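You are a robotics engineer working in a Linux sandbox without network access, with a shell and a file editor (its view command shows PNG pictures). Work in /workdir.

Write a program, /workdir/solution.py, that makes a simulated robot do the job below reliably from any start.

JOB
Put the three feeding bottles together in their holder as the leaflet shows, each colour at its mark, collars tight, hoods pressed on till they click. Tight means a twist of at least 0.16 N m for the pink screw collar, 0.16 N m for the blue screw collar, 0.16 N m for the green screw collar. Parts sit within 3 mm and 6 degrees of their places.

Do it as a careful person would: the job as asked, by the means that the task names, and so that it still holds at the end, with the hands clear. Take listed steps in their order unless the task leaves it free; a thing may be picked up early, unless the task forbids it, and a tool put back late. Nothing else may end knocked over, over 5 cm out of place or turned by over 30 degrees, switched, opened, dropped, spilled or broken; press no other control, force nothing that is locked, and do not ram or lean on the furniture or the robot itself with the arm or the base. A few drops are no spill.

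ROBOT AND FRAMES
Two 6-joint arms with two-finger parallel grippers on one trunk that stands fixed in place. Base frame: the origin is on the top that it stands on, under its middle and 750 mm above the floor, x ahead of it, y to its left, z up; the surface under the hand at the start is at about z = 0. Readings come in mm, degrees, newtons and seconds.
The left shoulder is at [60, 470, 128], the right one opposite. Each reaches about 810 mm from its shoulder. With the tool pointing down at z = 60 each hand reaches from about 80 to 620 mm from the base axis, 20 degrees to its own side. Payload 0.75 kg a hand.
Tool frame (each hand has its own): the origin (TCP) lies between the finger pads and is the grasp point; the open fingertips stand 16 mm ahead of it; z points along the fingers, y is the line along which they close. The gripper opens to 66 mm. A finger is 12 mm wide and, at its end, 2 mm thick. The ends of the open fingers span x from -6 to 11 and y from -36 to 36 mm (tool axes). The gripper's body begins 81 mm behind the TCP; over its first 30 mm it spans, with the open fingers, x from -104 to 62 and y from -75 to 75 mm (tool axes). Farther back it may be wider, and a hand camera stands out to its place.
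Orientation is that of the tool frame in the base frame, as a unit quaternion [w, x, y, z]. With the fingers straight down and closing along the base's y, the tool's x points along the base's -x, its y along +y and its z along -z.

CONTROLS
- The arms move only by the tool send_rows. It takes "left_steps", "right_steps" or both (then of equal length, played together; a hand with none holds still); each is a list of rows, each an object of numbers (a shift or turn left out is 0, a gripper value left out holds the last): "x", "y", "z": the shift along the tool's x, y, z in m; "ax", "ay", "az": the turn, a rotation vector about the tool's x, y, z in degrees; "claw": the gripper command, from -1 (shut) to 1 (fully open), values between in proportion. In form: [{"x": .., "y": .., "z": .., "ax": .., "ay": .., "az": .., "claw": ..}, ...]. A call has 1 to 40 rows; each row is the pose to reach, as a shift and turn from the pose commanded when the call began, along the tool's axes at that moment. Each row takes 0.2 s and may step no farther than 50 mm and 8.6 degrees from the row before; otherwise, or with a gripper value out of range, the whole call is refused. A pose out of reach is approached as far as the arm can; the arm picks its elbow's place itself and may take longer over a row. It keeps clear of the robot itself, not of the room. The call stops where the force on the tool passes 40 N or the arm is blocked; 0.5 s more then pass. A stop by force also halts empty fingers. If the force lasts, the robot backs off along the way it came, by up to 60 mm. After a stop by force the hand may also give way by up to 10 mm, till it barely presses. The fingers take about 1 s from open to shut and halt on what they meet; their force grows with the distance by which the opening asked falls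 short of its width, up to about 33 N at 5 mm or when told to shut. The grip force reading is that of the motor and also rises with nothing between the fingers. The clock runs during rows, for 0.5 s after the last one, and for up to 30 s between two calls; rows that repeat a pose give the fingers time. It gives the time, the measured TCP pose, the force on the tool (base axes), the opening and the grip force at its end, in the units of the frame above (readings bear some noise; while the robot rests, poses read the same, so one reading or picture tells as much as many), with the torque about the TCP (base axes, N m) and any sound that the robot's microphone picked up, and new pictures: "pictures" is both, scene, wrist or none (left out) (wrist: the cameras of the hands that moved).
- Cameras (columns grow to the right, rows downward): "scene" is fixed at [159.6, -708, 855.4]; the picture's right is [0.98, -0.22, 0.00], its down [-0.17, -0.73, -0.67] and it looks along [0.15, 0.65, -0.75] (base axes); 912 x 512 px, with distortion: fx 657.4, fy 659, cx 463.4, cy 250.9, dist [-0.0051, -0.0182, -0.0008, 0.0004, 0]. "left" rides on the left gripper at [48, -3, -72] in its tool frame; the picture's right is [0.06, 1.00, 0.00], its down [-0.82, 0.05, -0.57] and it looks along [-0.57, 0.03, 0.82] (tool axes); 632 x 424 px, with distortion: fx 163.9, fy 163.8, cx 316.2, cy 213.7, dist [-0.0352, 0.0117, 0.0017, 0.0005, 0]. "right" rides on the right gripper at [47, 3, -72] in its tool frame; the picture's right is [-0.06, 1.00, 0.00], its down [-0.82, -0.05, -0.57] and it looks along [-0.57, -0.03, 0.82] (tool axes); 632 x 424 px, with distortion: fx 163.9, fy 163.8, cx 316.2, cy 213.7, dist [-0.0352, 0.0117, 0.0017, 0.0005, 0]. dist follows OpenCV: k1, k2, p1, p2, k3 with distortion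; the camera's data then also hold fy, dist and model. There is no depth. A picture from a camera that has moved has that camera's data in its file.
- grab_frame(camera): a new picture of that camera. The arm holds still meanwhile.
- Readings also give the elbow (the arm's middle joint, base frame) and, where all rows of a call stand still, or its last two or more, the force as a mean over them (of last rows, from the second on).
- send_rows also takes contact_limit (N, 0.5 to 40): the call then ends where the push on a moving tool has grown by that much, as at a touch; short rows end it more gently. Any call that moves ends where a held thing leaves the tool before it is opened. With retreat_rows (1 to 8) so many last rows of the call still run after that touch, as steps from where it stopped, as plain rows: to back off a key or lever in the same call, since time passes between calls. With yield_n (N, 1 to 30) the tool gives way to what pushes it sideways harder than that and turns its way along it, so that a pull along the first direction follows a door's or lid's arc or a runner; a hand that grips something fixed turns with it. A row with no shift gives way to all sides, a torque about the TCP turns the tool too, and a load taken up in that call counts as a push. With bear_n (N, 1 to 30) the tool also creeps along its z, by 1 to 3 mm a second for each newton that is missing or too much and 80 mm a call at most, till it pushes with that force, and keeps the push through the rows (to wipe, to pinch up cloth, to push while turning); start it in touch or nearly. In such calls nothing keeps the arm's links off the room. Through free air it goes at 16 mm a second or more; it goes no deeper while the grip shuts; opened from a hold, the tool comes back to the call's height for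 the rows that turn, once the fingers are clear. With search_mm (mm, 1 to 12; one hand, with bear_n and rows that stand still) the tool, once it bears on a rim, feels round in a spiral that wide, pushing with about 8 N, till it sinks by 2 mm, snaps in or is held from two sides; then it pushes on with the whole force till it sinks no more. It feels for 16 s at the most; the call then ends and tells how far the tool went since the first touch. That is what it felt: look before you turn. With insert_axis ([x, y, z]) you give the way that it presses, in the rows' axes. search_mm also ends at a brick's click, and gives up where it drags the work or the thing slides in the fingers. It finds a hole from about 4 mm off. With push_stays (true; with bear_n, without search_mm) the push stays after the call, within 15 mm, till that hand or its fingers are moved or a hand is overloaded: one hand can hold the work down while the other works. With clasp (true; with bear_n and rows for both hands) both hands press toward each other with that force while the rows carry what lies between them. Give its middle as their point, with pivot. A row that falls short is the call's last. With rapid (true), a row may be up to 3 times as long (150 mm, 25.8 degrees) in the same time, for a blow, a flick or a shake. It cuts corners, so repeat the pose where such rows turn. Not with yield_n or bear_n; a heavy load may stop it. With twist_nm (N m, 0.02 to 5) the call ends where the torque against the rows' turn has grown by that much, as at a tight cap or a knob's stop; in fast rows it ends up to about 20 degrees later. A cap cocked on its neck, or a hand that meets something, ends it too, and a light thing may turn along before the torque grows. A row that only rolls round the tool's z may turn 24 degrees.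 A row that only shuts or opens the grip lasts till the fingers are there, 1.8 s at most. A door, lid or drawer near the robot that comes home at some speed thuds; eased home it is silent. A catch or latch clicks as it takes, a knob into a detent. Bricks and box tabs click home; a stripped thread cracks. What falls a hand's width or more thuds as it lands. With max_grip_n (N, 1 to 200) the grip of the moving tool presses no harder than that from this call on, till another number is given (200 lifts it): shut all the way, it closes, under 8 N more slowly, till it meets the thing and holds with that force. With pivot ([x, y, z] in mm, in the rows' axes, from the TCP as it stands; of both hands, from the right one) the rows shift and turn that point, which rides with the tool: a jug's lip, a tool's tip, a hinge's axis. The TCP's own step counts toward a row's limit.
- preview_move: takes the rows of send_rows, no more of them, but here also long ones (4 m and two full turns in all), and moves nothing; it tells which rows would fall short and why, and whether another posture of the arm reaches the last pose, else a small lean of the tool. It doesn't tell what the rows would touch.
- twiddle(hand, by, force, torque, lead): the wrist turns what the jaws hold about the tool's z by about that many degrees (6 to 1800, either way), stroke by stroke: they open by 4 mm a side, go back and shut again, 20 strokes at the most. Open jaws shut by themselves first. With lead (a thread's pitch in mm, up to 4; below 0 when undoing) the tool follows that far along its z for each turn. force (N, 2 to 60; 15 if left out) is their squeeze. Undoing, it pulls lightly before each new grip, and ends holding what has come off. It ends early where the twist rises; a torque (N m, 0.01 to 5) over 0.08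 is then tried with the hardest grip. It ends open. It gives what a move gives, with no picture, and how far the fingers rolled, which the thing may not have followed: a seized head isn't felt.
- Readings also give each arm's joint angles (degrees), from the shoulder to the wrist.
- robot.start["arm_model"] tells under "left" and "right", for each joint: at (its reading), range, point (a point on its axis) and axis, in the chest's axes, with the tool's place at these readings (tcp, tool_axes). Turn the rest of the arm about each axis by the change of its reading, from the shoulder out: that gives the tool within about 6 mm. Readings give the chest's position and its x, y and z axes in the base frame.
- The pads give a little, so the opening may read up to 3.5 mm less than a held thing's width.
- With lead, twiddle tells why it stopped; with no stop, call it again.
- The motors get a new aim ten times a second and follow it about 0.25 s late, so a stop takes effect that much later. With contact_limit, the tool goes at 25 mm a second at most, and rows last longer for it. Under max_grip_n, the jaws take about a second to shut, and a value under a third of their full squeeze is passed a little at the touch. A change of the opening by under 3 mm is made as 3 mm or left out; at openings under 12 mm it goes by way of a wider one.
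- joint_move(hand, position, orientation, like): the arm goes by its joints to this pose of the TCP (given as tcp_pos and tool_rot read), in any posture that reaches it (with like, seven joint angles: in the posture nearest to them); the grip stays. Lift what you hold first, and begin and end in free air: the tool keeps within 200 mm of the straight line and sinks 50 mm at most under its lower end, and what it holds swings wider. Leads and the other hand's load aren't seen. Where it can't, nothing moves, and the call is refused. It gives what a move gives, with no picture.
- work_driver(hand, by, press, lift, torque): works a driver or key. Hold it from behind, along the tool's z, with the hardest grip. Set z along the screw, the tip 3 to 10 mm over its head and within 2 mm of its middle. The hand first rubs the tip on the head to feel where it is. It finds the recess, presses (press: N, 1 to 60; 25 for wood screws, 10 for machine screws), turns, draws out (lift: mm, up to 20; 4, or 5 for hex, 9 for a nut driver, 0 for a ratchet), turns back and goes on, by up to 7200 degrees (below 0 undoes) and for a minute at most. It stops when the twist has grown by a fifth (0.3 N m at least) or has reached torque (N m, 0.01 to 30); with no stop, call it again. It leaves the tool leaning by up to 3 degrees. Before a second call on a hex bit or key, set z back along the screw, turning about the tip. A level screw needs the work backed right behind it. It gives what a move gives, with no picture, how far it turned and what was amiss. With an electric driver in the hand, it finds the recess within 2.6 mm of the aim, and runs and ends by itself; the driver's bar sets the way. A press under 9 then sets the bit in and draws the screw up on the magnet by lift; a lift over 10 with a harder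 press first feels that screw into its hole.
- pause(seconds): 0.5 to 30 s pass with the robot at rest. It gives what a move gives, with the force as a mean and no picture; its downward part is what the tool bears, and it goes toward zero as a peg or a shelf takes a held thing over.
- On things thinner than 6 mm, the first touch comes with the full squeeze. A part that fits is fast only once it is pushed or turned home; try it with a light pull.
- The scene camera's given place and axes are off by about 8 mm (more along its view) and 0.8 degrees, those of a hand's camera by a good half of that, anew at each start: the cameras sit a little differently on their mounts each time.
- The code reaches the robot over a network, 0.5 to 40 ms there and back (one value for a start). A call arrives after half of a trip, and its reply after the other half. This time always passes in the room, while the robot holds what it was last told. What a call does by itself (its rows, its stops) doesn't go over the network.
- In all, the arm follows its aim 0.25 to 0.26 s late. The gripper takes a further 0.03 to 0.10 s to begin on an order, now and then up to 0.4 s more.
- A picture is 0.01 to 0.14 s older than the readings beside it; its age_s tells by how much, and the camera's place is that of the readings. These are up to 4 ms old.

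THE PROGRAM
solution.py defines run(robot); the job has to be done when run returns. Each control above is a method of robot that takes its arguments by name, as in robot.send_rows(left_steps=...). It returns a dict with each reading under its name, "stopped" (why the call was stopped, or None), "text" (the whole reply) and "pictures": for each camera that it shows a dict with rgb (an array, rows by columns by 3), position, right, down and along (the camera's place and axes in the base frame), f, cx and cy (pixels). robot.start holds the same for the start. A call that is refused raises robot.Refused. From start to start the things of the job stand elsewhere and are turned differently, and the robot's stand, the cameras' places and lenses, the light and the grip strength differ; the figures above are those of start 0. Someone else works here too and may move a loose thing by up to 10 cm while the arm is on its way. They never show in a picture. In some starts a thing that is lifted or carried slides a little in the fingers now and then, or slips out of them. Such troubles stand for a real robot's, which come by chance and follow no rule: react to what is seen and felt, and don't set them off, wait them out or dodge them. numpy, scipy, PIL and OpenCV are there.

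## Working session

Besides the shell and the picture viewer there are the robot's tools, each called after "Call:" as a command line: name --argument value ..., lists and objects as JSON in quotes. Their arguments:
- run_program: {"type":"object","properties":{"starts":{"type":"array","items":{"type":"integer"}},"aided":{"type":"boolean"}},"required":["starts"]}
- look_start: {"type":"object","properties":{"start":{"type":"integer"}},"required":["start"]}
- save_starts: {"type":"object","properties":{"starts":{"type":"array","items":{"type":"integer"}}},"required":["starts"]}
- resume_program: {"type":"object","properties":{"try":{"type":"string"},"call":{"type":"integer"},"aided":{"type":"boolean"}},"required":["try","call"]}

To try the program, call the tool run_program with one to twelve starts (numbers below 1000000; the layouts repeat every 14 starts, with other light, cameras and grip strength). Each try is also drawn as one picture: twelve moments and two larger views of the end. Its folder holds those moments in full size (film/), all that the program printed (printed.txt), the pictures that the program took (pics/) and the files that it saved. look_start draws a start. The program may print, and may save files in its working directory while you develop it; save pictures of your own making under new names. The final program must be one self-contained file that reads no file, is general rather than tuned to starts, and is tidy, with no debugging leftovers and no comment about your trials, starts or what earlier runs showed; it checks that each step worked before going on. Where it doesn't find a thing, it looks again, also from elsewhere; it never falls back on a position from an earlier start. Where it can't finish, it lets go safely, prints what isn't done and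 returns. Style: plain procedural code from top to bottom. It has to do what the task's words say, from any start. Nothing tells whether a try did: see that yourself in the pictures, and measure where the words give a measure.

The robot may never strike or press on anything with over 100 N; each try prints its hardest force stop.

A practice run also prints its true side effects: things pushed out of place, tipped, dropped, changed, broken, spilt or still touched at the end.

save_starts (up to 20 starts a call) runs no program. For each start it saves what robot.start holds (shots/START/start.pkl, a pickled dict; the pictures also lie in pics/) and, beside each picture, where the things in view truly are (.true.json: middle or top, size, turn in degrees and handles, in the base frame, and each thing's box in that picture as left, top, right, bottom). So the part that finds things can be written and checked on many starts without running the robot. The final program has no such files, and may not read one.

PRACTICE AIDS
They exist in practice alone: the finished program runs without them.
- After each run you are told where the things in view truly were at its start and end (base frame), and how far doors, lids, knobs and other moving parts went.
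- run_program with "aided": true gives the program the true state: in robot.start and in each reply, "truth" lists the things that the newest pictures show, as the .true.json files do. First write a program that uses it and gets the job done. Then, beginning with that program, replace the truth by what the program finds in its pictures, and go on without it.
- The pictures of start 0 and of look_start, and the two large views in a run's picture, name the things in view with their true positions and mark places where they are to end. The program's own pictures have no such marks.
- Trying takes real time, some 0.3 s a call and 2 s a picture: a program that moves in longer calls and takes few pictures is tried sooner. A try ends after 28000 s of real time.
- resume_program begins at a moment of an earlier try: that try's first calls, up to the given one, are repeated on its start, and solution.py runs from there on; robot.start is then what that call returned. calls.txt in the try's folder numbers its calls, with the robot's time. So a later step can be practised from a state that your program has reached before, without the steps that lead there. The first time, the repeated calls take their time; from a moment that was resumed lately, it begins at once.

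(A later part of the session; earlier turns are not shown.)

```bash
cd /workdir && cat src/g_job.py
```

```text
# ---------------------------------------------------------------- assembling

# The kinds in the leaflet's order, with the height of each one's foot when it is set on and when it is home.
SEATS = {'bottle': (11.0, 11.0), 'tube': (63.0, 63.0), 'teat': (125.0, 125.0), 'collar': (115.5, 111.0), 'hood': (132.0, 130.0)}
KINDS = list(SEATS)
# How far above its seat a part may first touch and may be let go, and how much too high a seated part looks from close by (mm).
FIRST_TOUCHES = {'bottle': 21.0, 'tube': 9.0, 'teat': 10.0, 'collar': 11.5}
SHORTFALLS = {'bottle': 10.0, 'tube': 10.0, 'teat': 7.0, 'collar': 14.0, 'hood': 3.0}
LOOKS_HIGH = 2.5
# The twist (N m) that proves a collar tight, and the wrist's reading at the beginning of a stroke.
PROOF, WOUND_BACK = 0.19, 160.0


def top_of(colour):
    return max([POCKET_TOP] + [part['place'][2] + HEIGHTS[part['kind']] for part in scene['stacks'][colour]])


def seated(kind, colour, home=False):
    """A part as it sits on the bottle of that colour. Below 'sunk' it is hidden in what holds it."""
    sunk = {'bottle': POCKET_TOP + 4, 'tube': SEATS['bottle'][1] + HEIGHTS['bottle'] - 1}.get(kind, 0)
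    return dict(upright(kind, pocket_of(colour) + SEATS[kind][home] * UP), colour=None if kind in ('tube', 'teat') else colour, sunk=sunk,
                fast=home or kind not in ('collar', 'hood'), joined=home, checks=0)


def measure_seated(part, views, prior, reach=8):
    """Fit a part in the holder to the views. Of the parts under it, only the teat in a collar hides any of it."""
    others = [other for other in fitted_parts() + scene['loose']
              if length((other['place'] - part['place'])[:2]) > 15 or (other['kind'], part['kind']) == ('teat', 'collar')]
    return fit(part, views, prior, reach, others + carried(views[0]))


def pointing_down(hand, place, roll):
    """The pose straight down at a place with the wrist's last joint at this reading."""
    arm = arms[hand]
    return place, downward(arm['axes'][5, 2] * (solve_joints(hand, place, DOWN)[5] - arm['offsets'][5] - roll))


def leaning(part, lean, heading):
    """A seated part as it would stand if its bottle leaned in the pocket."""
    rot, pivot = turn(turn([0, 0, heading]) @ [0, lean, 0]), np.r_[part['place'][:2], POCKET_TOP / 2]
    return dict(part, place=pivot + rot @ (part['place'] - pivot), rot=rot)


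def judge_seated(part, views):
    """The part as the views show it (None if they don't: what lies far too deep is the part under it), and whether it is in its place."""
    found = measure_seated(part, views, doubt(4, 5, 6))
    if found['support'] < 0.55:
        guesses = [part] + [leaning(part, lean, heading) for lean in (7, 14) for heading in range(0, 360, 420 // lean)]
        found = max([found] + [measure_seated(guess, views, doubt(4, 5, 6), 16) for guess in guesses],
                    key=lambda each: each['support'] - tilt_of(each) / 150)
    if tilt_of(found) < VAGUE_TILTS.get(part['kind'], 0) and length(difference(part, found)[:2]) < 8:
        found = measure_seated(dict(part, place=part['place'] + middle_of(found) - middle_of(part)), views, doubt(4, 5, 0.5), 4)
    off = found['place'] - part['place'] + (found['rot'][:, 2] - UP) * HEIGHTS[part['kind']] * 0.8
    if found['support'] < 0.45 or off[2] < -10:
        return None, False
    return found, length(off[:2]) < 3.5 and abs(off[2] - LOOKS_HIGH) < 4.5 and tilt_of(found) < 6


def straighten(part, found):
    """Take a collar or hood as it was seen and ease it into its place, with the bottle that may hang on it."""
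    lowest, _, squeeze = GRIPS[part['kind']]
    held = {'place': (lowest + FINGERTIP) * UP, 'rot': DOWN}
    lean = unit((found['rot'][:, 2] + (middle_of(found) - middle_of(part)) / 100) * [1, 1, 0])
    ends = [aligned(downward(np.degrees(np.arctan2(lean[1], lean[0])) + side), held, part) for side in (-90, 90)]
    end = min(ends, key=lambda pose: abs(solve_joints('left', *pose)[5]))
    start = raised(aligned(end[1], held, found), -LOOKS_HIGH)
    travel('left', *backed_off(start), FULL_OPENING)
    if close_in('left', start, -start[1][:, 2], HOVER - 10):
        try:
            grip('left', 0, squeeze)
            move('left', *raised(start, 4), 3)
            for past, lift in ((3, 7), (3, 3)):
                move('left', end[0] - past * lean + lift * UP, end[1], 3)
            ease_to('left', *end)
        finally:
            grip('left', FULL_OPENING)
    move('left', *backed_off(tool_pose('left')), 14)


def inspect(colour):
    """Look from two sides at the topmost part on a bottle. If it is out of place, straighten it or count it as loose or lost."""
    stack = scene['stacks'][colour]
    part, roll = stack[-1], np.clip(read_joints('left', reading)[5], -WOUND_BACK, WOUND_BACK)
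    over = np.r_[part['place'][:2], top_of(colour) + 45]
    make_way_for('left')
    if length(tool_pose('left')[0] - over) > 35:
        travel('left', *pointing_down('left', over, roll), FULL_OPENING)
    views = [look('left')]
    travel('left', *pointing_down('left', over, roll - np.copysign(110, roll)), FULL_OPENING)
    views.append(look('left'))
    found, sits = judge_seated(part, views)
    if not sits:
        check_holder(views[-1])
        found, sits = judge_seated(part, views)
    if sits:
        part.update(checks=abs(part['checks']) + 1, seen_at=found['place'][2])
        if part['seen_at'] > part.get('loose_at', np.inf) - 2:
            part['fast'] = False
            raise Trouble('the %s has not gone down its thread' % name_of(part))
        return
    near = found and length(difference(part, found)[:3]) < 50 and tilt_of(found) < 25
    if near and (part['kind'] == 'collar' or part['joined']):
        straighten(part, found)
    elif not part['joined']:
        stack.pop()
        scene['missed_at'] = part['place']
        scene['loose'] += [dict(found, moves=2)] if found else []
    raise Trouble('the %s does not sit in its place' % name_of(part))


def hook_on(pose, target, rise):
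    """Bring the held hood down aslant and aside, so that its low edge catches round the collar's ring; then right it."""
    side = unit(pose[1][:, 0] * [1, 1, 0])
    side *= -np.sign(side @ (target['place'] - arms['left']['shoulder']))
    stages = [dict(target, place=target['place'] + side * aside + lift * UP, rot=turn(np.cross(UP, side) * lean))
              for aside, lean, lift in ((4, 12, 7), (-2, 12, 7), (-2, 0, -0.5), (0, 0, -1.5))]
    way = [aligned(pose[1], arms['left']['held'], stage) for stage in stages]
    if close_in('left', way[0], UP, rise - 7):
        for stage in way[1:]:
            move('left', *stage, 3)


def set_on(colour):
    """Set the part in the left hand on its place."""
    kind, stack = arms['left']['held']['kind'], scene['stacks'][colour]
    arms['left']['held']['tries'] -= 1
    rise = top_of(colour) - SEATS[kind][0] + 12
    release = plan_release('left', seated(kind, colour), rise)
    if not release:
        raise Trouble('there is no way to the place of the %s' % kind)
    make_way_for('left')
    view = hover_beside('left', raised(release['pose'], rise + 12), pocket_of(colour) + top_of(colour) * UP)
    if not check_held(view):
        raise Trouble('the %s does not lie in the hand as it should' % kind)
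    check_holder(view)
    target = seated(kind, colour)
    if stack:
        under = measure_seated(stack[-1], [view], doubt(1.5, 0.7, 0.5), 4)
        if under['support'] > 0.45:
            target['place'][:2] = middle_of(under)[:2]
        elif stack[-1]['checks'] == 1:
            stack[-1]['checks'] = -1
            raise Trouble('the %s on the %s bottle is not to be seen' % (stack[-1]['kind'], colour))
    pose, clicks = aligned(release['pose'][1], arms['left']['held'], target), scene['clicks']
    if kind == 'hood':
        hook_on(pose, target, rise)
    else:
        close_in('left', raised(pose, -1.5), UP, rise, FIRST_TOUCHES[kind] + 5)
    clicked = kind == 'hood' and scene['clicks'] > clicks
    if tool_pose('left')[0][2] > pose[0][2] + SHORTFALLS[kind] and not clicked:
        move('left', *raised(pose, rise), 12)
        raise Trouble('the %s does not go onto its place' % kind)
    stack.append(dict(seated(kind, colour), joined=clicked))
    let_go('left')


def roll_rows(degrees, step):
    count = int(np.ceil(abs(degrees) / step))
    return [{'az': degrees * (k + 1) / count} for k in range(count)]


def at_collar(colour, foot):
    """The pose for taking a collar whose foot is at that height, with the wrist wound back."""
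    return pointing_down('left', pocket_of(colour) + (foot + GRIPS['collar'][0] + FINGERTIP) * UP, WOUND_BACK)


def ease_off():
    """Take the left hand's push off the way it came."""
    send('left', [{}] * 6, bear_n=2)


def tighten(colour):
    """Screw a collar down till it has twice withstood the twist. The push keeps the bottle from turning in its pocket."""
    stack, (foot, home), proofs = scene['stacks'][colour], SEATS['collar'], 0
    travel('left', *backed_off(at_collar(colour, foot)), FULL_OPENING)
    check_holder(look('left'))
    if not close_in('left', at_collar(colour, foot), UP, HOVER - 10):
        raise Trouble('the way to the %s collar is blocked' % colour)
    for stroke, push in enumerate((10, 18, 18, 20, 23, 26)):
        if stroke:
            send('left', roll_rows(read_joints('left', reading)[5] - WOUND_BACK, 23))
        settle('left', *at_collar(colour, max(home, foot - 2.6 * stroke)), within=1.2)
        if abs(grip('left', 0) - GRIPS['collar'][1]) > 4:
            grip('left', FULL_OPENING)
            raise Trouble('the fingers have missed the %s collar' % colour)
        rows = [{}] * 4 + (roll_rows(315, 20) if stroke == 0 else roll_rows(315, 9) if stroke == 1 else roll_rows(120, 5))
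        proofs += 'torque' in send('left', rows, bear_n=push, twist_nm=PROOF)
        ease_off()
        grip('left', FULL_OPENING)
        if proofs == 2:
            stack[-1] = dict(seated('collar', colour, True), loose_at=stack[-1].get('loose_at', stack[-1]['seen_at']))
            break
    move('left', *backed_off(tool_pose('left')), 14)
    if proofs < 2:
        raise Trouble('the %s collar does not get tight' % colour)


def press_on(colour):
    """Press a hood down with the fingertips, harder and harder, till it clicks."""
    stack, rot = scene['stacks'][colour], pointing_down('left', pocket_of(colour) + 200 * UP, 0)[1]
    pose = stack[-1]['place'] + (HEIGHTS['hood'] + FINGERTIP + 2) * UP - rot @ [PAD[0], 0, 0], rot
    travel('left', *raised(pose, 22), 14)
    close_in('left', pose, UP, 20)
    clicks, shift = scene['clicks'], np.zeros(3)
    for push in (4, 9, 14, 19, 25, 31):
        now = tool_pose('left')
        back = np.clip((pose[0] - now[0]) * [1, 1, 0], -2, 2)
        send('left', [row_between(now, (now[0] + back, now[1]))] * 7, bear_n=push, push_stays=True)
        shift += back
        if scene['clicks'] > clicks:
            break
    send('left', [row_between(pose, (pose[0] - shift * k / 4, rot)) for k in (1, 2, 3, 4, 4, 4)], bear_n=2)
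    send('left', [{'z': -0.01 * k} for k in (1, 2, 3, 4)])
    if scene['clicks'] == clicks and not stack[-1]['joined']:
        stack[-1]['checks'] = -1
        raise Trouble('the %s hood has not clicked' % colour)
    stack[-1] = seated('hood', colour, True)


# ---------------------------------------------------------------- the job

def fetch(parts):
    """Take up the handiest of these parts for the left hand to fit, or else one that has to be laid ready for it."""
    grasps = [(plan_grasp('left', part, True), part) for part in parts if can_be_fitted(part)]
    grasps = [(grasp, part) for grasp, part in grasps if grasp and grasp['hardship'] < 2 + 5 * part['moves']]
    grasps = grasps or [(plan_grasp(hand, part, False), part) for part in parts for hand in HANDS]
    grasps = [(grasp, part) for grasp, part in grasps if grasp]
    if not grasps:
        scene.update(loose=without(scene['loose'], parts[0]), missed_at=parts[0]['place'])
        raise Trouble('the %s cannot be taken as it seems to lie' % name_of(parts[0]))
    take(*min(grasps, key=lambda pair: pair[0]['total']))


def is_done(stack, level):
    return len(stack) > level and stack[level]['fast'] and stack[level]['checks'] > 0


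def work_left():
    """Each kind of part that some bottles still lack, with their colours, in the leaflet's order."""
    lacks = [(kind, [colour for colour in COLOURS if not is_done(scene['stacks'][colour], level)]) for level, kind in enumerate(KINDS)]
    return [(kind, colours) for kind, colours in lacks if colours]


def take_next_step():
    kind, colours = work_left()[0]
    holding = [hand for hand in HANDS if arms[hand]['held']]
    unchecked = [colour for colour, stack in scene['stacks'].items() if stack and stack[-1]['checks'] <= 0]
    unfastened = [colour for colour in colours if len(scene['stacks'][colour]) > KINDS.index(kind)]
    wanted = [part for part in scene['loose'] if part['kind'] == kind and part['colour'] in colours + [None]]
    # A part that a search has failed to find may come into sight once others are out of the way.
    put_off = [sort for sort in scene['not_found'] if wanted or sort[0] != kind]
    if scene['mats'] is None:
        survey()
    elif holding and arms[holding[0]]['held']['tries'] > 0 and not unchecked:
        set_on(arms['left']['held']['colour'] or colours[0])
    elif holding:
        put_aside(holding[0])
    elif unchecked:
        inspect(unchecked[0])
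    elif unfastened:
        (tighten if kind == 'collar' else press_on)(unfastened[0])
    elif set(missing_sorts()) - set(put_off):
        search(put_off)
    else:
        fetch(wanted)


def lift_clear(hand):
    send(hand, [{}] * 2)
    pose = tool_pose(hand)
    if pose[0][2] < 200:
        move(hand, *within_reach(hand, raised(pose, 40)), 14)


def attempt(step, *arguments):
    """Take a step, and tell whether it went without trouble."""
    try:
        step(*arguments)
        return True
    except Exception as trouble:
        print(trouble)
        return False


def work():
    """Take step after step until the job is done, or too many setbacks have come without any headway."""
    most = 0
    while work_left() and scene['patience'] > 0:
        if not attempt(take_next_step):
            scene['patience'] -= 1
            for hand in HANDS:
                attempt(lift_clear, hand)
        done = sum(is_done(stack, level) for stack in scene['stacks'].values() for level in range(len(KINDS)))
        if done > most:
            most, scene['patience'] = done, PATIENCE


def run(the_robot):
    set_up(the_robot)
    work()
    if not work_left():
        # A last look at each bottle, as the work on its neighbours may have disturbed it.
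        for stack in scene['stacks'].values():
            stack[-1]['checks'] = 0
        work()
    for hand in HANDS:
        if arms[hand]['held']:
            attempt(put_back, hand)
        attempt(travel if scene['holder'] else swing_to, hand, *parking(hand))
    for kind, colours in work_left():
        print('Not done: fitting the %s for %s' % (kind, ', '.join(colours)))
```

```bash
cd /workdir && cat src/e_plan.py; cat off.py t23.py tq.sh; ls runs | tail -30
```

```text
# ---------------------------------------------------------------- room for the hand

# Each solid as upright cylinders: radius, bottom, top.
SOLIDS = {'bottle': [(25.7, 0, 95), (20, 95, 112)], 'tube': [(5, 0, 48), (12, 48, 54), (19.5, 54, 62), (8, 62, 74)],
          'teat': [(19.4, 0, 2), (14.5, 2, 18), (6, 18, 39)], 'collar': [(24.9, 0, 25)], 'hood': [(23.7, 0, 42.5)],
          'post': [(10.5, 0, POST_TOP)], 'pocket': [(POCKET_OUTER, 0, POCKET_TOP), (55, 0, MARK_HEIGHT)],
          'base': [(106, 0, 24), (92, 0, 200)], 'trunk': [(65, 0, 900)]}
# The finger rail, the camera and the bracket behind it, by two corners in the tool's frame.
HAND_BOXES = [((-22, -75, -97), (22, 75, -73)), ((40, -10, -88), (58, 10, -68)), ((-104, -28, -135), (-55, 28, -92))]
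ARM_RADIUS = 40.0
# The spot between the pads that takes a part, in the tool's frame.
PAD = np.array([2.3, 0.0, 12.0])
# For each kind: the height on it that the fingertips stay above, its width there, and the squeeze (N).
GRIPS = {'bottle': (100.0, 39.8, 20), 'tube': (64.0, 16.0, 15), 'teat': (5.5, 28.8, 4), 'collar': (4.5, 49.8, 20), 'hood': (6.0, 47.2, 12)}
# The same for the long parts when they lie, with the heights for the pads' middle.
SIDE_GRIPS = {'bottle': ((55.0,), 51.2, 20), 'tube': ((32.0, 20.0), 9.8, 15)}
# A collar or hood that is upside down is taken at this height, laid on the edge of its rim at this tilt, and tipped over it.
RIM_GRIP, ON_EDGE = 4.5, 76
# The tilts at which a part may be laid down, each with the cost of the handling that it still needs then.
LAYINGS = {'bottle': {0: 0, 90: 7, 180: 14}, 'tube': {75: 0, 45: 5}, 'teat': {0: 0, 20: 1, 110: 8},
           'collar': {0: 0, ON_EDGE: 4, 180: 14}, 'hood': {0: 0, ON_EDGE: 4, 180: 14}}
# How far the hand can slant at the table, with its camera below and with its bracket below.
SLANTS = (57.0, 47.0)
# How much wider than a part the fingers open, how high the hand waits, and how far a part may sink when it is let go (mm).
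FINGER_ROOM, HOVER, SET_DOWN_ROOM = 13.0, 55.0, 4.0


@functools.lru_cache(None)
def hand_points(opening):
    """Points all over the hand, in the tool's frame."""
    points = []
    for z in (16, 11, 5, -2, -10, -20, -32, -45, -59, -73):
        half, thick = min(5.1 + 0.36 * (16 - z), 27), min(1 + 0.47 * (16 - z), 24)
        points += [(PAD[0] + x, side * (opening / 2 + y), z) for side in (-1, 1) for x in np.linspace(-half, half, 5) for y in (0, thick)]
    for low, high in HAND_BOXES:
        points += itertools.product(*(np.linspace(a, b, int((b - a) / 18) + 2) for a, b in zip(low, high)))
    return np.array(points)


def part_points(part):
    """Points round the rims of a part."""
    ring = np.array([turn([0, 0, angle])[0] for angle in range(0, 360, 30)])
    rims = [ring * radius + height * UP for radius, bottom, top in SOLIDS[part['kind']] for height in np.linspace(bottom, top, 3)]
    return part['place'] + np.vstack(rims) @ part['rot'].T


def upright(kind, place):
    return {'kind': kind, 'colour': None, 'place': np.asarray(place, float), 'rot': np.eye(3)}


def pocket_of(colour):
    return scene['holder']['place'] + scene['holder']['rot'] @ POCKETS[colour]


def fixtures():
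    posts = [upright('post', np.mean(hole, axis=0) * [1, 1, 0]) for hole in scene['holes'] if len(hole) > 1]
    return posts + [upright('pocket', pocket_of(colour)) for colour in COLOURS]


def obstacles(besides=None):
    """All that is known to stand on the table."""
    return without(fitted_parts() + scene['loose'], besides) + fixtures()


def robot_solids():
    return [upright('base', arm['shoulder'] * [1, 1, 0]) for arm in arms.values()] + [upright('trunk', [-20, 0, 0])]


def gaps(points, things):
    """How far each point is from the nearest of the things; below 0 inside."""
    nearest = np.full(len(points), 999.0)
    for thing in things:
        local = (points - thing['place']) @ thing['rot']
        across = np.hypot(local[:, 0], local[:, 1])
        for radius, bottom, top in SOLIDS[thing['kind']]:
            out, over = across - radius, np.maximum(bottom - local[:, 2], local[:, 2] - top)
            nearest = np.minimum(nearest, np.where((out > 0) & (over > 0), np.hypot(out, over), np.maximum(out, over)))
    return nearest


def backed_off(pose, distance=HOVER):
    return pose[0] - pose[1][:, 2] * distance, pose[1]


def raised(pose, height):
    return pose[0] + height * UP, pose[1]


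def stretch_of(hand, places, ways):
    """The cost of how far the arm has to stretch, for TCP places and the fingers' directions."""
    wrists = places - ways * (LINKS[5, 2] + LINKS[6, 2])
    return np.maximum(np.linalg.norm(wrists - arms[hand]['shoulder'], axis=-1) - 535, 0) ** 2 / 600


def forearm_points(hand, pose):
    """Points along the middle of the forearm and the wrist."""
    joints = chain(hand, solve_joints(hand, *pose))[2]
    return np.vstack([np.linspace(joints[2], joints[4], 8), np.linspace(joints[4], backed_off(pose, 100 + ARM_RADIUS)[0], 3)])


def room_along(hand, poses):
    """The least gap that the arm and the part in its hand leave to the things on the table, over these poses."""
    held, things = arms[hand]['held'], obstacles()
    if any(joints_for(hand, *pose) is None for pose in poses):
        return -np.inf
    body = np.vstack([hand_points(held['width']), part_points(held)])
    forearm = np.vstack([forearm_points(hand, pose) for pose in poses])
    return min(gaps(np.vstack([place + body @ rot.T for place, rot in poses]), things).min(), gaps(forearm, things).min() - ARM_RADIUS)


def hardship(hand, pose, opening, things, rise):
    """How awkward it is for the hand to come to a pose and leave it: stretched, twisted, cramped or over unknown ground."""
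    way = [pose, backed_off(pose, 20), backed_off(pose), raised(pose, 20), raised(pose, rise)]
    q = joints_for(hand, *pose)
    if q is None or abs(q[5]) > 160 or joints_for(hand, *way[2]) is None or joints_for(hand, *way[4]) is None:
        return np.inf
    body, forearm = hand_points(opening) @ pose[1].T, forearm_points(hand, pose)
    points = np.vstack([body + place for place, _ in way] + [forearm])
    thickness = np.r_[np.zeros(len(points) - len(forearm)), np.full(len(forearm), ARM_RADIUS)]
    gap = (gaps(points, things) - thickness).min()
    ground = points[:, 2] - thickness - MAT * (into_mat(points) > -2)
    gap = min(gap, (ground + np.where(np.linalg.norm(points - pose[0], axis=1) < 35 + opening / 2, 10, -5)).min())
    if gap < 2.5 or ground.min() < 1.5:
        return np.inf
    low, high = scene['area']
    beyond = max(0, (body + pose[0] - np.r_[high, 999])[:, :2].max(), low[1] - (body + pose[0])[:, 1].min())
    twist = (q[3] / 70) ** 4 + (q[5] / 190) ** 4 + max(0, 30 - q[4]) ** 2 / 150 + abs(q[5] - read_joints(hand, reading)[5]) / 700
    return max(0, 12 - gap) ** 2 / 12 + 6 / gap + (beyond / 20) ** 2 + twist + stretch_of(hand, pose[0], pose[1][:, 2])


def tried_in_vain(pose):
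    """The cost of a pose for setting the fingers as they were where something has gone wrong."""
    return sum(6 * np.exp(-(length(pose[0] - place) / 25) ** 2 - (length(turn_vector(pose[1] @ (rot * flip).T)) / 35) ** 2)
               for place, rot in scene['mishaps'] for flip in ([1, 1, 1], [-1, -1, 1]))


def best_of(hand, options, things, rise=HOVER):
    """The cheapest of the options: each has a tool pose, an opening and a cost of its own. None if none will do."""
    best = None
    spot = options[0]['pose'][0]
    things = [thing for thing in things + robot_solids() if length((thing['place'] - spot)[:2]) < 330]
    for option in options:
        option['least'] = option['cost'] + stretch_of(hand, option['pose'][0], option['pose'][1][:, 2])
    for option in sorted(options, key=lambda option: option['least']):
        if option['least'] > (best['total'] - 0.2 if best else 60):
            break
        awkward = hardship(hand, option['pose'], option['opening'], things, rise) + tried_in_vain(option['pose'])
        if option['cost'] + awkward < (best['total'] if best else np.inf):
            best = dict(option, hand=hand, hardship=awkward, total=option['cost'] + awkward)
    return best


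def levelled(part):
    """The same part, turned about its axis so that its y is level."""
    axis = part['rot'][:, 2]
    return dict(part, rot=turn([0, 0, np.degrees(np.arctan2(axis[1], axis[0]))]) @ turn([0, tilt_of(part), 0]))


def tool_for(part, held, spin=0.0):
    """The tool pose at which a held part has the given pose, turned about its own axis by the spin."""
    return compose((part['place'], part['rot'] @ turn([0, 0, spin])), invert((held['place'], held['rot'])))


def slant_cost(rot):
    return (angle_between(rot[:, 2], -UP) / 30) ** 2 + (rot[2, 1] / 0.4) ** 2


def can_be_fitted(part):
    """Whether a part can go to its place from how it lies, without being stood up first."""
    return part['kind'] == 'tube' or tilt_of(part) < 45


def layings(held):
    """The costs and tilts at which a held part can be laid down, the cheapest first. Those that make no headway get dearer."""
    in_hand, side = angle_between(held['rot'][:, 2], -UP), np.copysign(1, held['rot'][0, 2])
    return sorted((((in_hand - tilt) / 30) ** 2 + onward * (1 + 0.5 * held['moves'] * (tilt > held['lay_at'] - 30)), tilt)
                  for tilt, onward in LAYINGS[held['kind']].items() if -SLANTS[0] < side * (in_hand - tilt) < SLANTS[1])


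def proper_holds(part, to_fit):
    """The ways to hold a part across its axis: each time the part as it lies in the hand, and the tool poses that take it so."""
    tilt, level = tilt_of(part), levelled(part)
    by_side = part['kind'] in SIDE_GRIPS and tilt > 45 and not to_fit
    where, width, squeeze = (SIDE_GRIPS if by_side else GRIPS)[part['kind']]
    for angle in range(-174, 181, 6):
        if tilt - 60 < abs(angle) < (min(62, tilt + 16) if to_fit else tilt + 32):
            rot = turn([0, angle, 0]) @ DOWN
            for height in where if by_side else [RIM_GRIP if tilt > 140 else where + 4 * abs(rot[2, 2]) + 5.5 * abs(rot[0, 2])]:
                held = dict(part, place=PAD - rot[:, 2] * height, rot=rot, width=width, squeeze=squeeze)
                yield held, [tool_for(level, held, spin) for spin in range(0, 360, 12)]


def rough_holds(part):
    """The same for closing on a part from above in any direction, which serves to get it out of a corner."""
    points = part_points(part) - middle_of(part)
    for heading, lean in itertools.product(range(0, 360, 15), (0, -15, 15, -30, 30)):
        rot = turn([0, 0, heading]) @ turn([0, lean, 0]) @ DOWN
        low, high = (points @ rot[:, 1]).min(), (points @ rot[:, 1]).max()
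        pose = middle_of(part) + rot @ ([0, (low + high) / 2, 0] - PAD), rot
        if high - low < FULL_OPENING - 8:
            yield dict(moved_by(invert(pose), part), width=high - low, squeeze=GRIPS[part['kind']][2]), [pose]


def plan_grasp(hand, part, to_fit):
    """The best way to take a part: so that it can be fitted, or else to lay it elsewhere. Off the mats, clutter may be near."""
    lying, options = tilt_of(part) > 45 and not to_fit, []
    wariness = 3 if lying and into_mat(middle_of(part)) < 0 else 1
    for holds, risk in ((proper_holds(part, to_fit), 0), (rough_holds(part) if lying and part['kind'] not in SIDE_GRIPS else [], 8)):
        for held, poses in holds:
            held.update(tries=2 * to_fit, lay_at=tilt_of(part))
            for onward, _ in [((angle_between(held['rot'][:, 2], -UP) / 28) ** 2, 0)] if to_fit else layings(held)[:1]:
                options += [{'pose': pose, 'held': held, 'opening': min(held['width'] + FINGER_ROOM, FULL_OPENING),
                             'cost': wariness * slant_cost(pose[1]) + onward + risk} for pose in poses]
    return best_of(hand, options, obstacles(part)) if options else None


def plan_release(hand, target, rise):
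    """The best tool pose for setting the held part down as the target stands."""
    held = arms[hand]['held']
    poses = [tool_for(target, held, spin) for spin in range(0, 360, 8)]
    opening = min(held['width'] + FINGER_ROOM, FULL_OPENING)
    beside = [thing for thing in obstacles() if length((thing['place'] - target['place'])[:2]) > 8]
    options = [{'pose': raised(pose, SET_DOWN_ROOM), 'opening': opening, 'cost': slant_cost(pose[1])} for pose in poses]
    best = best_of(hand, options, beside, rise)
    return best and dict(best, pose=raised(best['pose'], -SET_DOWN_ROOM))


def rim_of(part):
    """The lowest point of a tilted part's rim."""
    return part['place'] + levelled(part)['rot'][:, 0] * RADII[part['kind']]


def tipped(part, tilt=0):
    """A part that rests on the edge of its rim, tipped over that edge to the given tilt."""
    rot = turn(levelled(part)['rot'][:, 1] * (tilt - tilt_of(part)))
    return moved_by((rim_of(part) - rot @ rim_of(part), rot), part)


def plan_resting_place(hand, tilt):
    """The held part as it will be laid, at that tilt, on a free, flat spot from where the left hand can take it on; or None."""
    held = arms[hand]['held']
    radius = RADII[held['kind']] if tilt < 45 else HEIGHTS[held['kind']] * (1 if tilt == ON_EDGE else 0.5) + 10
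    low, high = scene['area']
    spots = np.array(list(itertools.product(np.arange(100, high[0] - 60, 8), np.arange(low[1] + 40, high[1] - 40, 8), [MAT + 3])))
    room, inside = gaps(spots, obstacles() + robot_solids()) - radius, into_mat(spots)
    costs = np.maximum(0, 45 - room) ** 2 / 200 + np.where(inside > 0, np.maximum(0, radius + 4 - inside) / 6, 2.5)
    costs += sum(stretch_of(each, spots + 20 * UP, -UP) for each in {hand, 'left'}) + np.linalg.norm(spots - tool_pose(hand)[0], axis=1) / 400
    costs += sum(6 * np.exp(-(np.linalg.norm((spots - place)[:, :2], axis=1) / 40) ** 2) for place, _ in scene['mishaps'])
    costs += np.maximum(0, 230 - np.linalg.norm((spots - arms['left']['shoulder'])[:, :2], axis=1)) / 20
    between_arms = (np.abs(spots[:, 1]) < 90) & (spots[:, 0] < 330)
    costs[(room < 12) | ~((inside > 0.8 * radius) | ((inside < -radius - 8) & between_arms))] = np.inf
    plans = []
    while costs.min() < 40 and (len(plans) < 3 or costs.min() < min(plan[0] for plan in plans) - 4):
        k = costs.argmin()
        for heading in range(0, 360, 45 if tilt % 180 else 360):
            part = dict(held, place=np.zeros(3), rot=turn([0, 0, heading]) @ turn([0, tilt, 0]), moves=held['moves'] + 1)
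            part['place'] = (spots[k] - middle_of(part)) * [1, 1, 0] + (MAT * (inside[k] > 0) - lowest_of(part)) * UP
            release, left = plan_release(hand, part, HOVER), tipped(part) if tilt == ON_EDGE else part
            onward = release and plan_grasp('left', left, can_be_fitted(left))
            if onward:
                plans.append((costs[k] + release['total'] + onward['total'], len(plans), part))
        costs[np.linalg.norm(spots - spots[k], axis=1) < 30] = np.inf
    return min(plans)[2] if plans else None


def within_reach(hand, pose):
    """The pose, lowered as far as it takes for the arm to reach it with ease."""
    for drop in range(0, 150, 5):
        if joints_for(hand, *raised(pose, 12 - drop)) is not None:
            return raised(pose, -drop)
    return pose


def travel(hand, place, rot, opening=None):
    """Go to a pose over the top of all that is on the way. Loose things get a wide berth, as they may have been moved."""
    start, held = tool_pose(hand), arms[hand]['held']
    body = np.vstack([hand_points(FULL_OPENING)] + ([part_points(held)] if held else []))
    far = length((place - start[0])[:2]) > 60
    points = np.vstack([np.r_[spot[:2], 0] + body @ turned.T for spot, turned in [start] + swing_path(hand, start, (place, rot))])
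    height = (135 if missing_sorts() else 70) - points[:, 2].min() if far else 0
    for thing in obstacles():
        rims = part_points(thing)
        berth = np.ptp(rims[:, :2], axis=0).max() / 2 + (100 if far and 'moves' in thing else 20)
        near = np.linalg.norm((points - rims.mean(0))[:, :2], axis=1) < berth
        if near.any():
            height = max(height, rims[:, 2].max() + (22 if far else 10) - points[near, 2].min())
    over_start, over_end = (raised(pose, max(0, height - pose[0][2])) for pose in (start, (place, rot)))
    over_start, over_end = (max(within_reach(hand, over), pose, key=lambda each: each[0][2])
                            for over, pose in ((over_start, start), (over_end, (place, rot))))
    if over_start[0][2] > start[0][2] + 4:
        move(hand, *over_start)
    across = swing_path(hand, tool_pose(hand), over_end)
    follow(hand, [within_reach(hand, raised(pose, max(0, height - pose[0][2]))) for pose in across[:-1]] + across[-1:], opening)
    if over_end[0][2] > place[2] + 1:
        move(hand, place, rot, 30)
"""Offline helpers: load the program's functions and a recorded run."""
import glob, pickle, sys, time
for _f in sorted(glob.glob(__import__('os').environ.get('SRC','/workdir/src')+'/*.py')): exec(compile(open(_f).read(),_f,'exec'))
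import data
from sheet import sheet
np.set_printoptions(precision=2,suppress=True,linewidth=200)
class Fake: pass
def open_run(run,sel=None):
    log,pics=data.load(run)
    r=Fake();r.start=dict(log[0]);r.start['pictures']=log[0]['pics']
    if 'arm_model' not in r.start: r.start['arm_model']=pickle.load(open('/workdir/shots/0/start.pkl','rb'))['arm_model']
    set_up(r)
    return log,[p for p in pics if p['name']!='scene']
def view_of(p):
    reading.update(p['state']);v=make_view(p['name'],p,p['state'][p['name']+'_grip_width']);v['rgb']=p['rgb'];v['no']=p['no'];v['truth']=p['truth'];return v
def from_truth(t):
    n=t['name'].split();kind={'tube':'tube'}.get(n[-1],n[-1]);col=n[0] if n[0] in COLOURS else None
    if kind=='holder': return dict(kind=kind,colour=None,place=np.array(t['centre'])*[1,1,0],rot=turn([0,0,t['yaw']]))
    if kind not in PROFILES: return None
    return dict(kind=kind,colour=col,place=np.array(t['centre'])-HEIGHTS[kind]/2*UP,rot=np.eye(3),tilt=t['tilt'])
def overlay(v,things,s=3,box=None,others=(),pad=25,edges=True):
    im=cv2.resize(v['rgb'][:,:,::-1],None,fx=s,fy=s,interpolation=cv2.INTER_CUBIC);allp=[]
    for t in things:
        e=find_edges(v,t,2.5,[o for o in others if o is not t])
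        if not e: continue
        allp.append(e['pixels'])
        for u,i,sc,o in zip(e['pixels'],e['inner'],e['scores'],e['offsets']):
            good=(sc*np.exp(-.5*(o/.8)**2)).sum()>.15
            cv2.circle(im,(int(((u[0]+.5)*s-.5)*16),int(((u[1]+.5)*s-.5)*16)),18,((255,255,0) if good else (255,0,255)) if i else ((0,255,0) if good else (0,0,255)),-1,cv2.LINE_AA,4)
    if box=='auto' and allp:
        c=np.vstack(allp);m=(c.min(0)+c.max(0))/2;h=max(np.ptp(c,axis=0).max()/2+8,pad);box=np.r_[np.maximum(m-h,0),m+h]
        return cv2.resize(im[int(box[1]*s):int(box[3]*s),int(box[0]*s):int(box[2]*s)],(300,300),interpolation=cv2.INTER_AREA)
    if box is not None and not isinstance(box,str): im=im[int(box[1]*s):int(box[3]*s),int(box[0]*s):int(box[2]*s)]
    return im
def shot_view(i,hand):
    s=pickle.load(open(f'/workdir/shots/{i}/start.pkl','rb'));r=Fake();r.start=s;set_up(r)
    v=make_view(hand,s['pictures'][hand],s[hand+'_grip_width']);v['rgb']=s['pictures'][hand]['rgb'];v['no']=i;return v
def calibrated(run,n=20):
    """views of a run with the survey calibration (cached)"""
    import os
    log,pics=open_run(run);V=[view_of(p) for p in pics];f=f'/workdir/cache/{run}.pkl'
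    if os.path.exists(f):
        a,lm=pickle.load(open(f,'rb'))
        for h in HANDS: arms[h].update(a[h])
    else:
        views=[];lm=[]
        for v in (V[2:n] if run!='004' else [v for v in V if v['tool'][0][2]>140 and v['no']<125 and v['opening']>65]): add_landmarks(v,views,lm)
        refine_calibration(views,lm);pickle.dump((arms,lm),open(f,'wb'))
    for v,p in zip(V,pics): aim_view(v);v['state']=p['state']
    return V,lm
def rectify(v,origin,ex,ey,box,s=4,grid=10,gain=1):
    xs=np.arange(box[0],box[2],1/s);ys=np.arange(box[3],box[1],-1/s)
    P=origin+xs[None,:,None]*ex+ys[:,None,None]*ey
    uv=project(v,P).astype(np.float32);im=cv2.remap(v['rgb'][:,:,::-1].copy(),uv,None,cv2.INTER_CUBIC)
    if gain!=1: im=(255*(im/255.)**(1/gain)).astype(np.uint8)
    o=im.copy()
    for x in range(int(np.ceil(box[0]/grid))*grid,int(box[2]),grid):
        cv2.line(o,(int((x-box[0])*s),0),(int((x-box[0])*s),len(ys)),(0,255,255) if x else (0,0,255),1);cv2.putText(im,str(x),(int((x-box[0])*s)+1,10),0,.35,(0,255,255));cv2.putText(o,str(x),(int((x-box[0])*s)+1,10),0,.35,(0,255,255))
    for y in range(int(np.ceil(box[1]/grid))*grid,int(box[3]),grid):
        cv2.line(o,(0,int((box[3]-y)*s)),(len(xs),int((box[3]-y)*s)),(0,255,255) if y else (0,0,255),1);cv2.putText(im,str(y),(1,int((box[3]-y)*s)-1),0,.35,(0,255,255));cv2.putText(o,str(y),(1,int((box[3]-y)*s)-1),0,.35,(0,255,255))
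    return cv2.addWeighted(im,.7,o,.3,0)
def brief(t): return '%s %s %s t%.1f s%.2f %.2f'%(t['kind'],t['colour'],t['place'],tilt_of(t),t.get('support',0),t.get('score',0))
def run_views(run):
    """all hand views of a dev run, with its final calibration; each has its call number 'n'"""
    d=sorted(glob.glob(f'/workdir/runs/{run}*'))[0]
    log,pics=open_run(run)
    st={int(f.split('_')[-1][:-4]):f for f in glob.glob(d+'/state_*.pkl')}
    a,s=pickle.load(open(st[min(k for k in st if k>0)],'rb'));arms.update(a);scene.update(s)
    ns=[e['n'] for e in log for c in e['pics'] if c!='scene'];out={}
    for n,p in zip(ns,pics): out[n]=p
    class L(dict):
        def __missing__(k,n): return view_of(out[n])
    V=L();V.calls=sorted(out);V.log=log
    def state(n):
        a,s=pickle.load(open(st[max(k for k in st if k<=n)],'rb'));scene.update(s)
        for h in HANDS: arms[h].update(a[h])
    V.state=state
    return V
"""t23.py RUN first last kind colour: every candidate that find_parts tries in the views of these calls"""
exec(open("off.py").read())
cv2.setNumThreads(1)
run,a,b=sys.argv[1],int(sys.argv[2]),int(sys.argv[3]);sort=(sys.argv[4],sys.argv[5] if len(sys.argv)>5 and sys.argv[5]!='-' else None)
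V=run_views(run);V.state(a);vs=[V[n] for n in V.calls if a<=n<=b]
tr=[t for v in vs for t in v['truth'] or [] if t['name'].endswith(sort[0]) and (not sort[1] or t['name'].startswith(sort[1]))]
print(len(vs),'views; truth',{(tuple(t['centre']),t['tilt']) for t in tr})
known=[t for t in all_things() if sort_of(t)!=sort or any(t is f for f in fitted_parts())]
_fill=filling
def filling(part,views,others=()):
    r=_fill(part,views,others)
    if '-v' in sys.argv: print('    cand',middle_of(part),'t%.0f low %.1f mat %.0f s%.2f seen %.2f fill %.2f n%d'%(tilt_of(part),lowest_of(part),into_mat(middle_of(part)),part['support'],part['seen'],r,len(views)))
    return r
found=find_parts(vs,[sort],known)
for p in found: print(middle_of(p),'t%.0f low %.1f score %.2f'%(tilt_of(p),lowest_of(p),p['score']))
if found or tr:
    c=np.array(tr[-1]['centre'],float) if not found or '-t' in sys.argv else middle_of(found[0]);ims=[]
    for v in best_views(dict(kind='x',place=c,rot=np.eye(3)),vs,6):
        u=project(v,c[None])[0];h=int(9000/length(c-v['camera'][0]))+10;x=np.r_[u-h,u+h].astype(int).clip(0)
        ims.append(cv2.resize(v['rgb'][x[1]:x[3],x[0]:x[2],::-1],(260,260),interpolation=cv2.INTER_CUBIC))
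    if ims: cv2.imwrite('view/a.png',np.hstack(ims))
#!/bin/sh
# tq.sh RUN from to : trace lines between calls, without noise
awk -F'[][ ]' -v a=$2 -v b=$3 '$2>=a && $2<=b' /workdir/runs/$1*/trace.txt | grep -v "${4:-ease\|settle\|seated\|holder \[}" | sed 's/  */ /g' | cut -c1-${5:-150}
028_start307
028_start308
028_start309
028_start310
028_start311
029_start400
029_start401
029_start402
029_start403
029_start404
029_start405
029_start406
029_start407
029_start408
029_start409
030_start405
031_start409
032_start403
033_start406
034_start402
035_start410
035_start411
035_start412
035_start413
035_start414
035_start415
035_start416
035_start417
035_start418
035_start419
```

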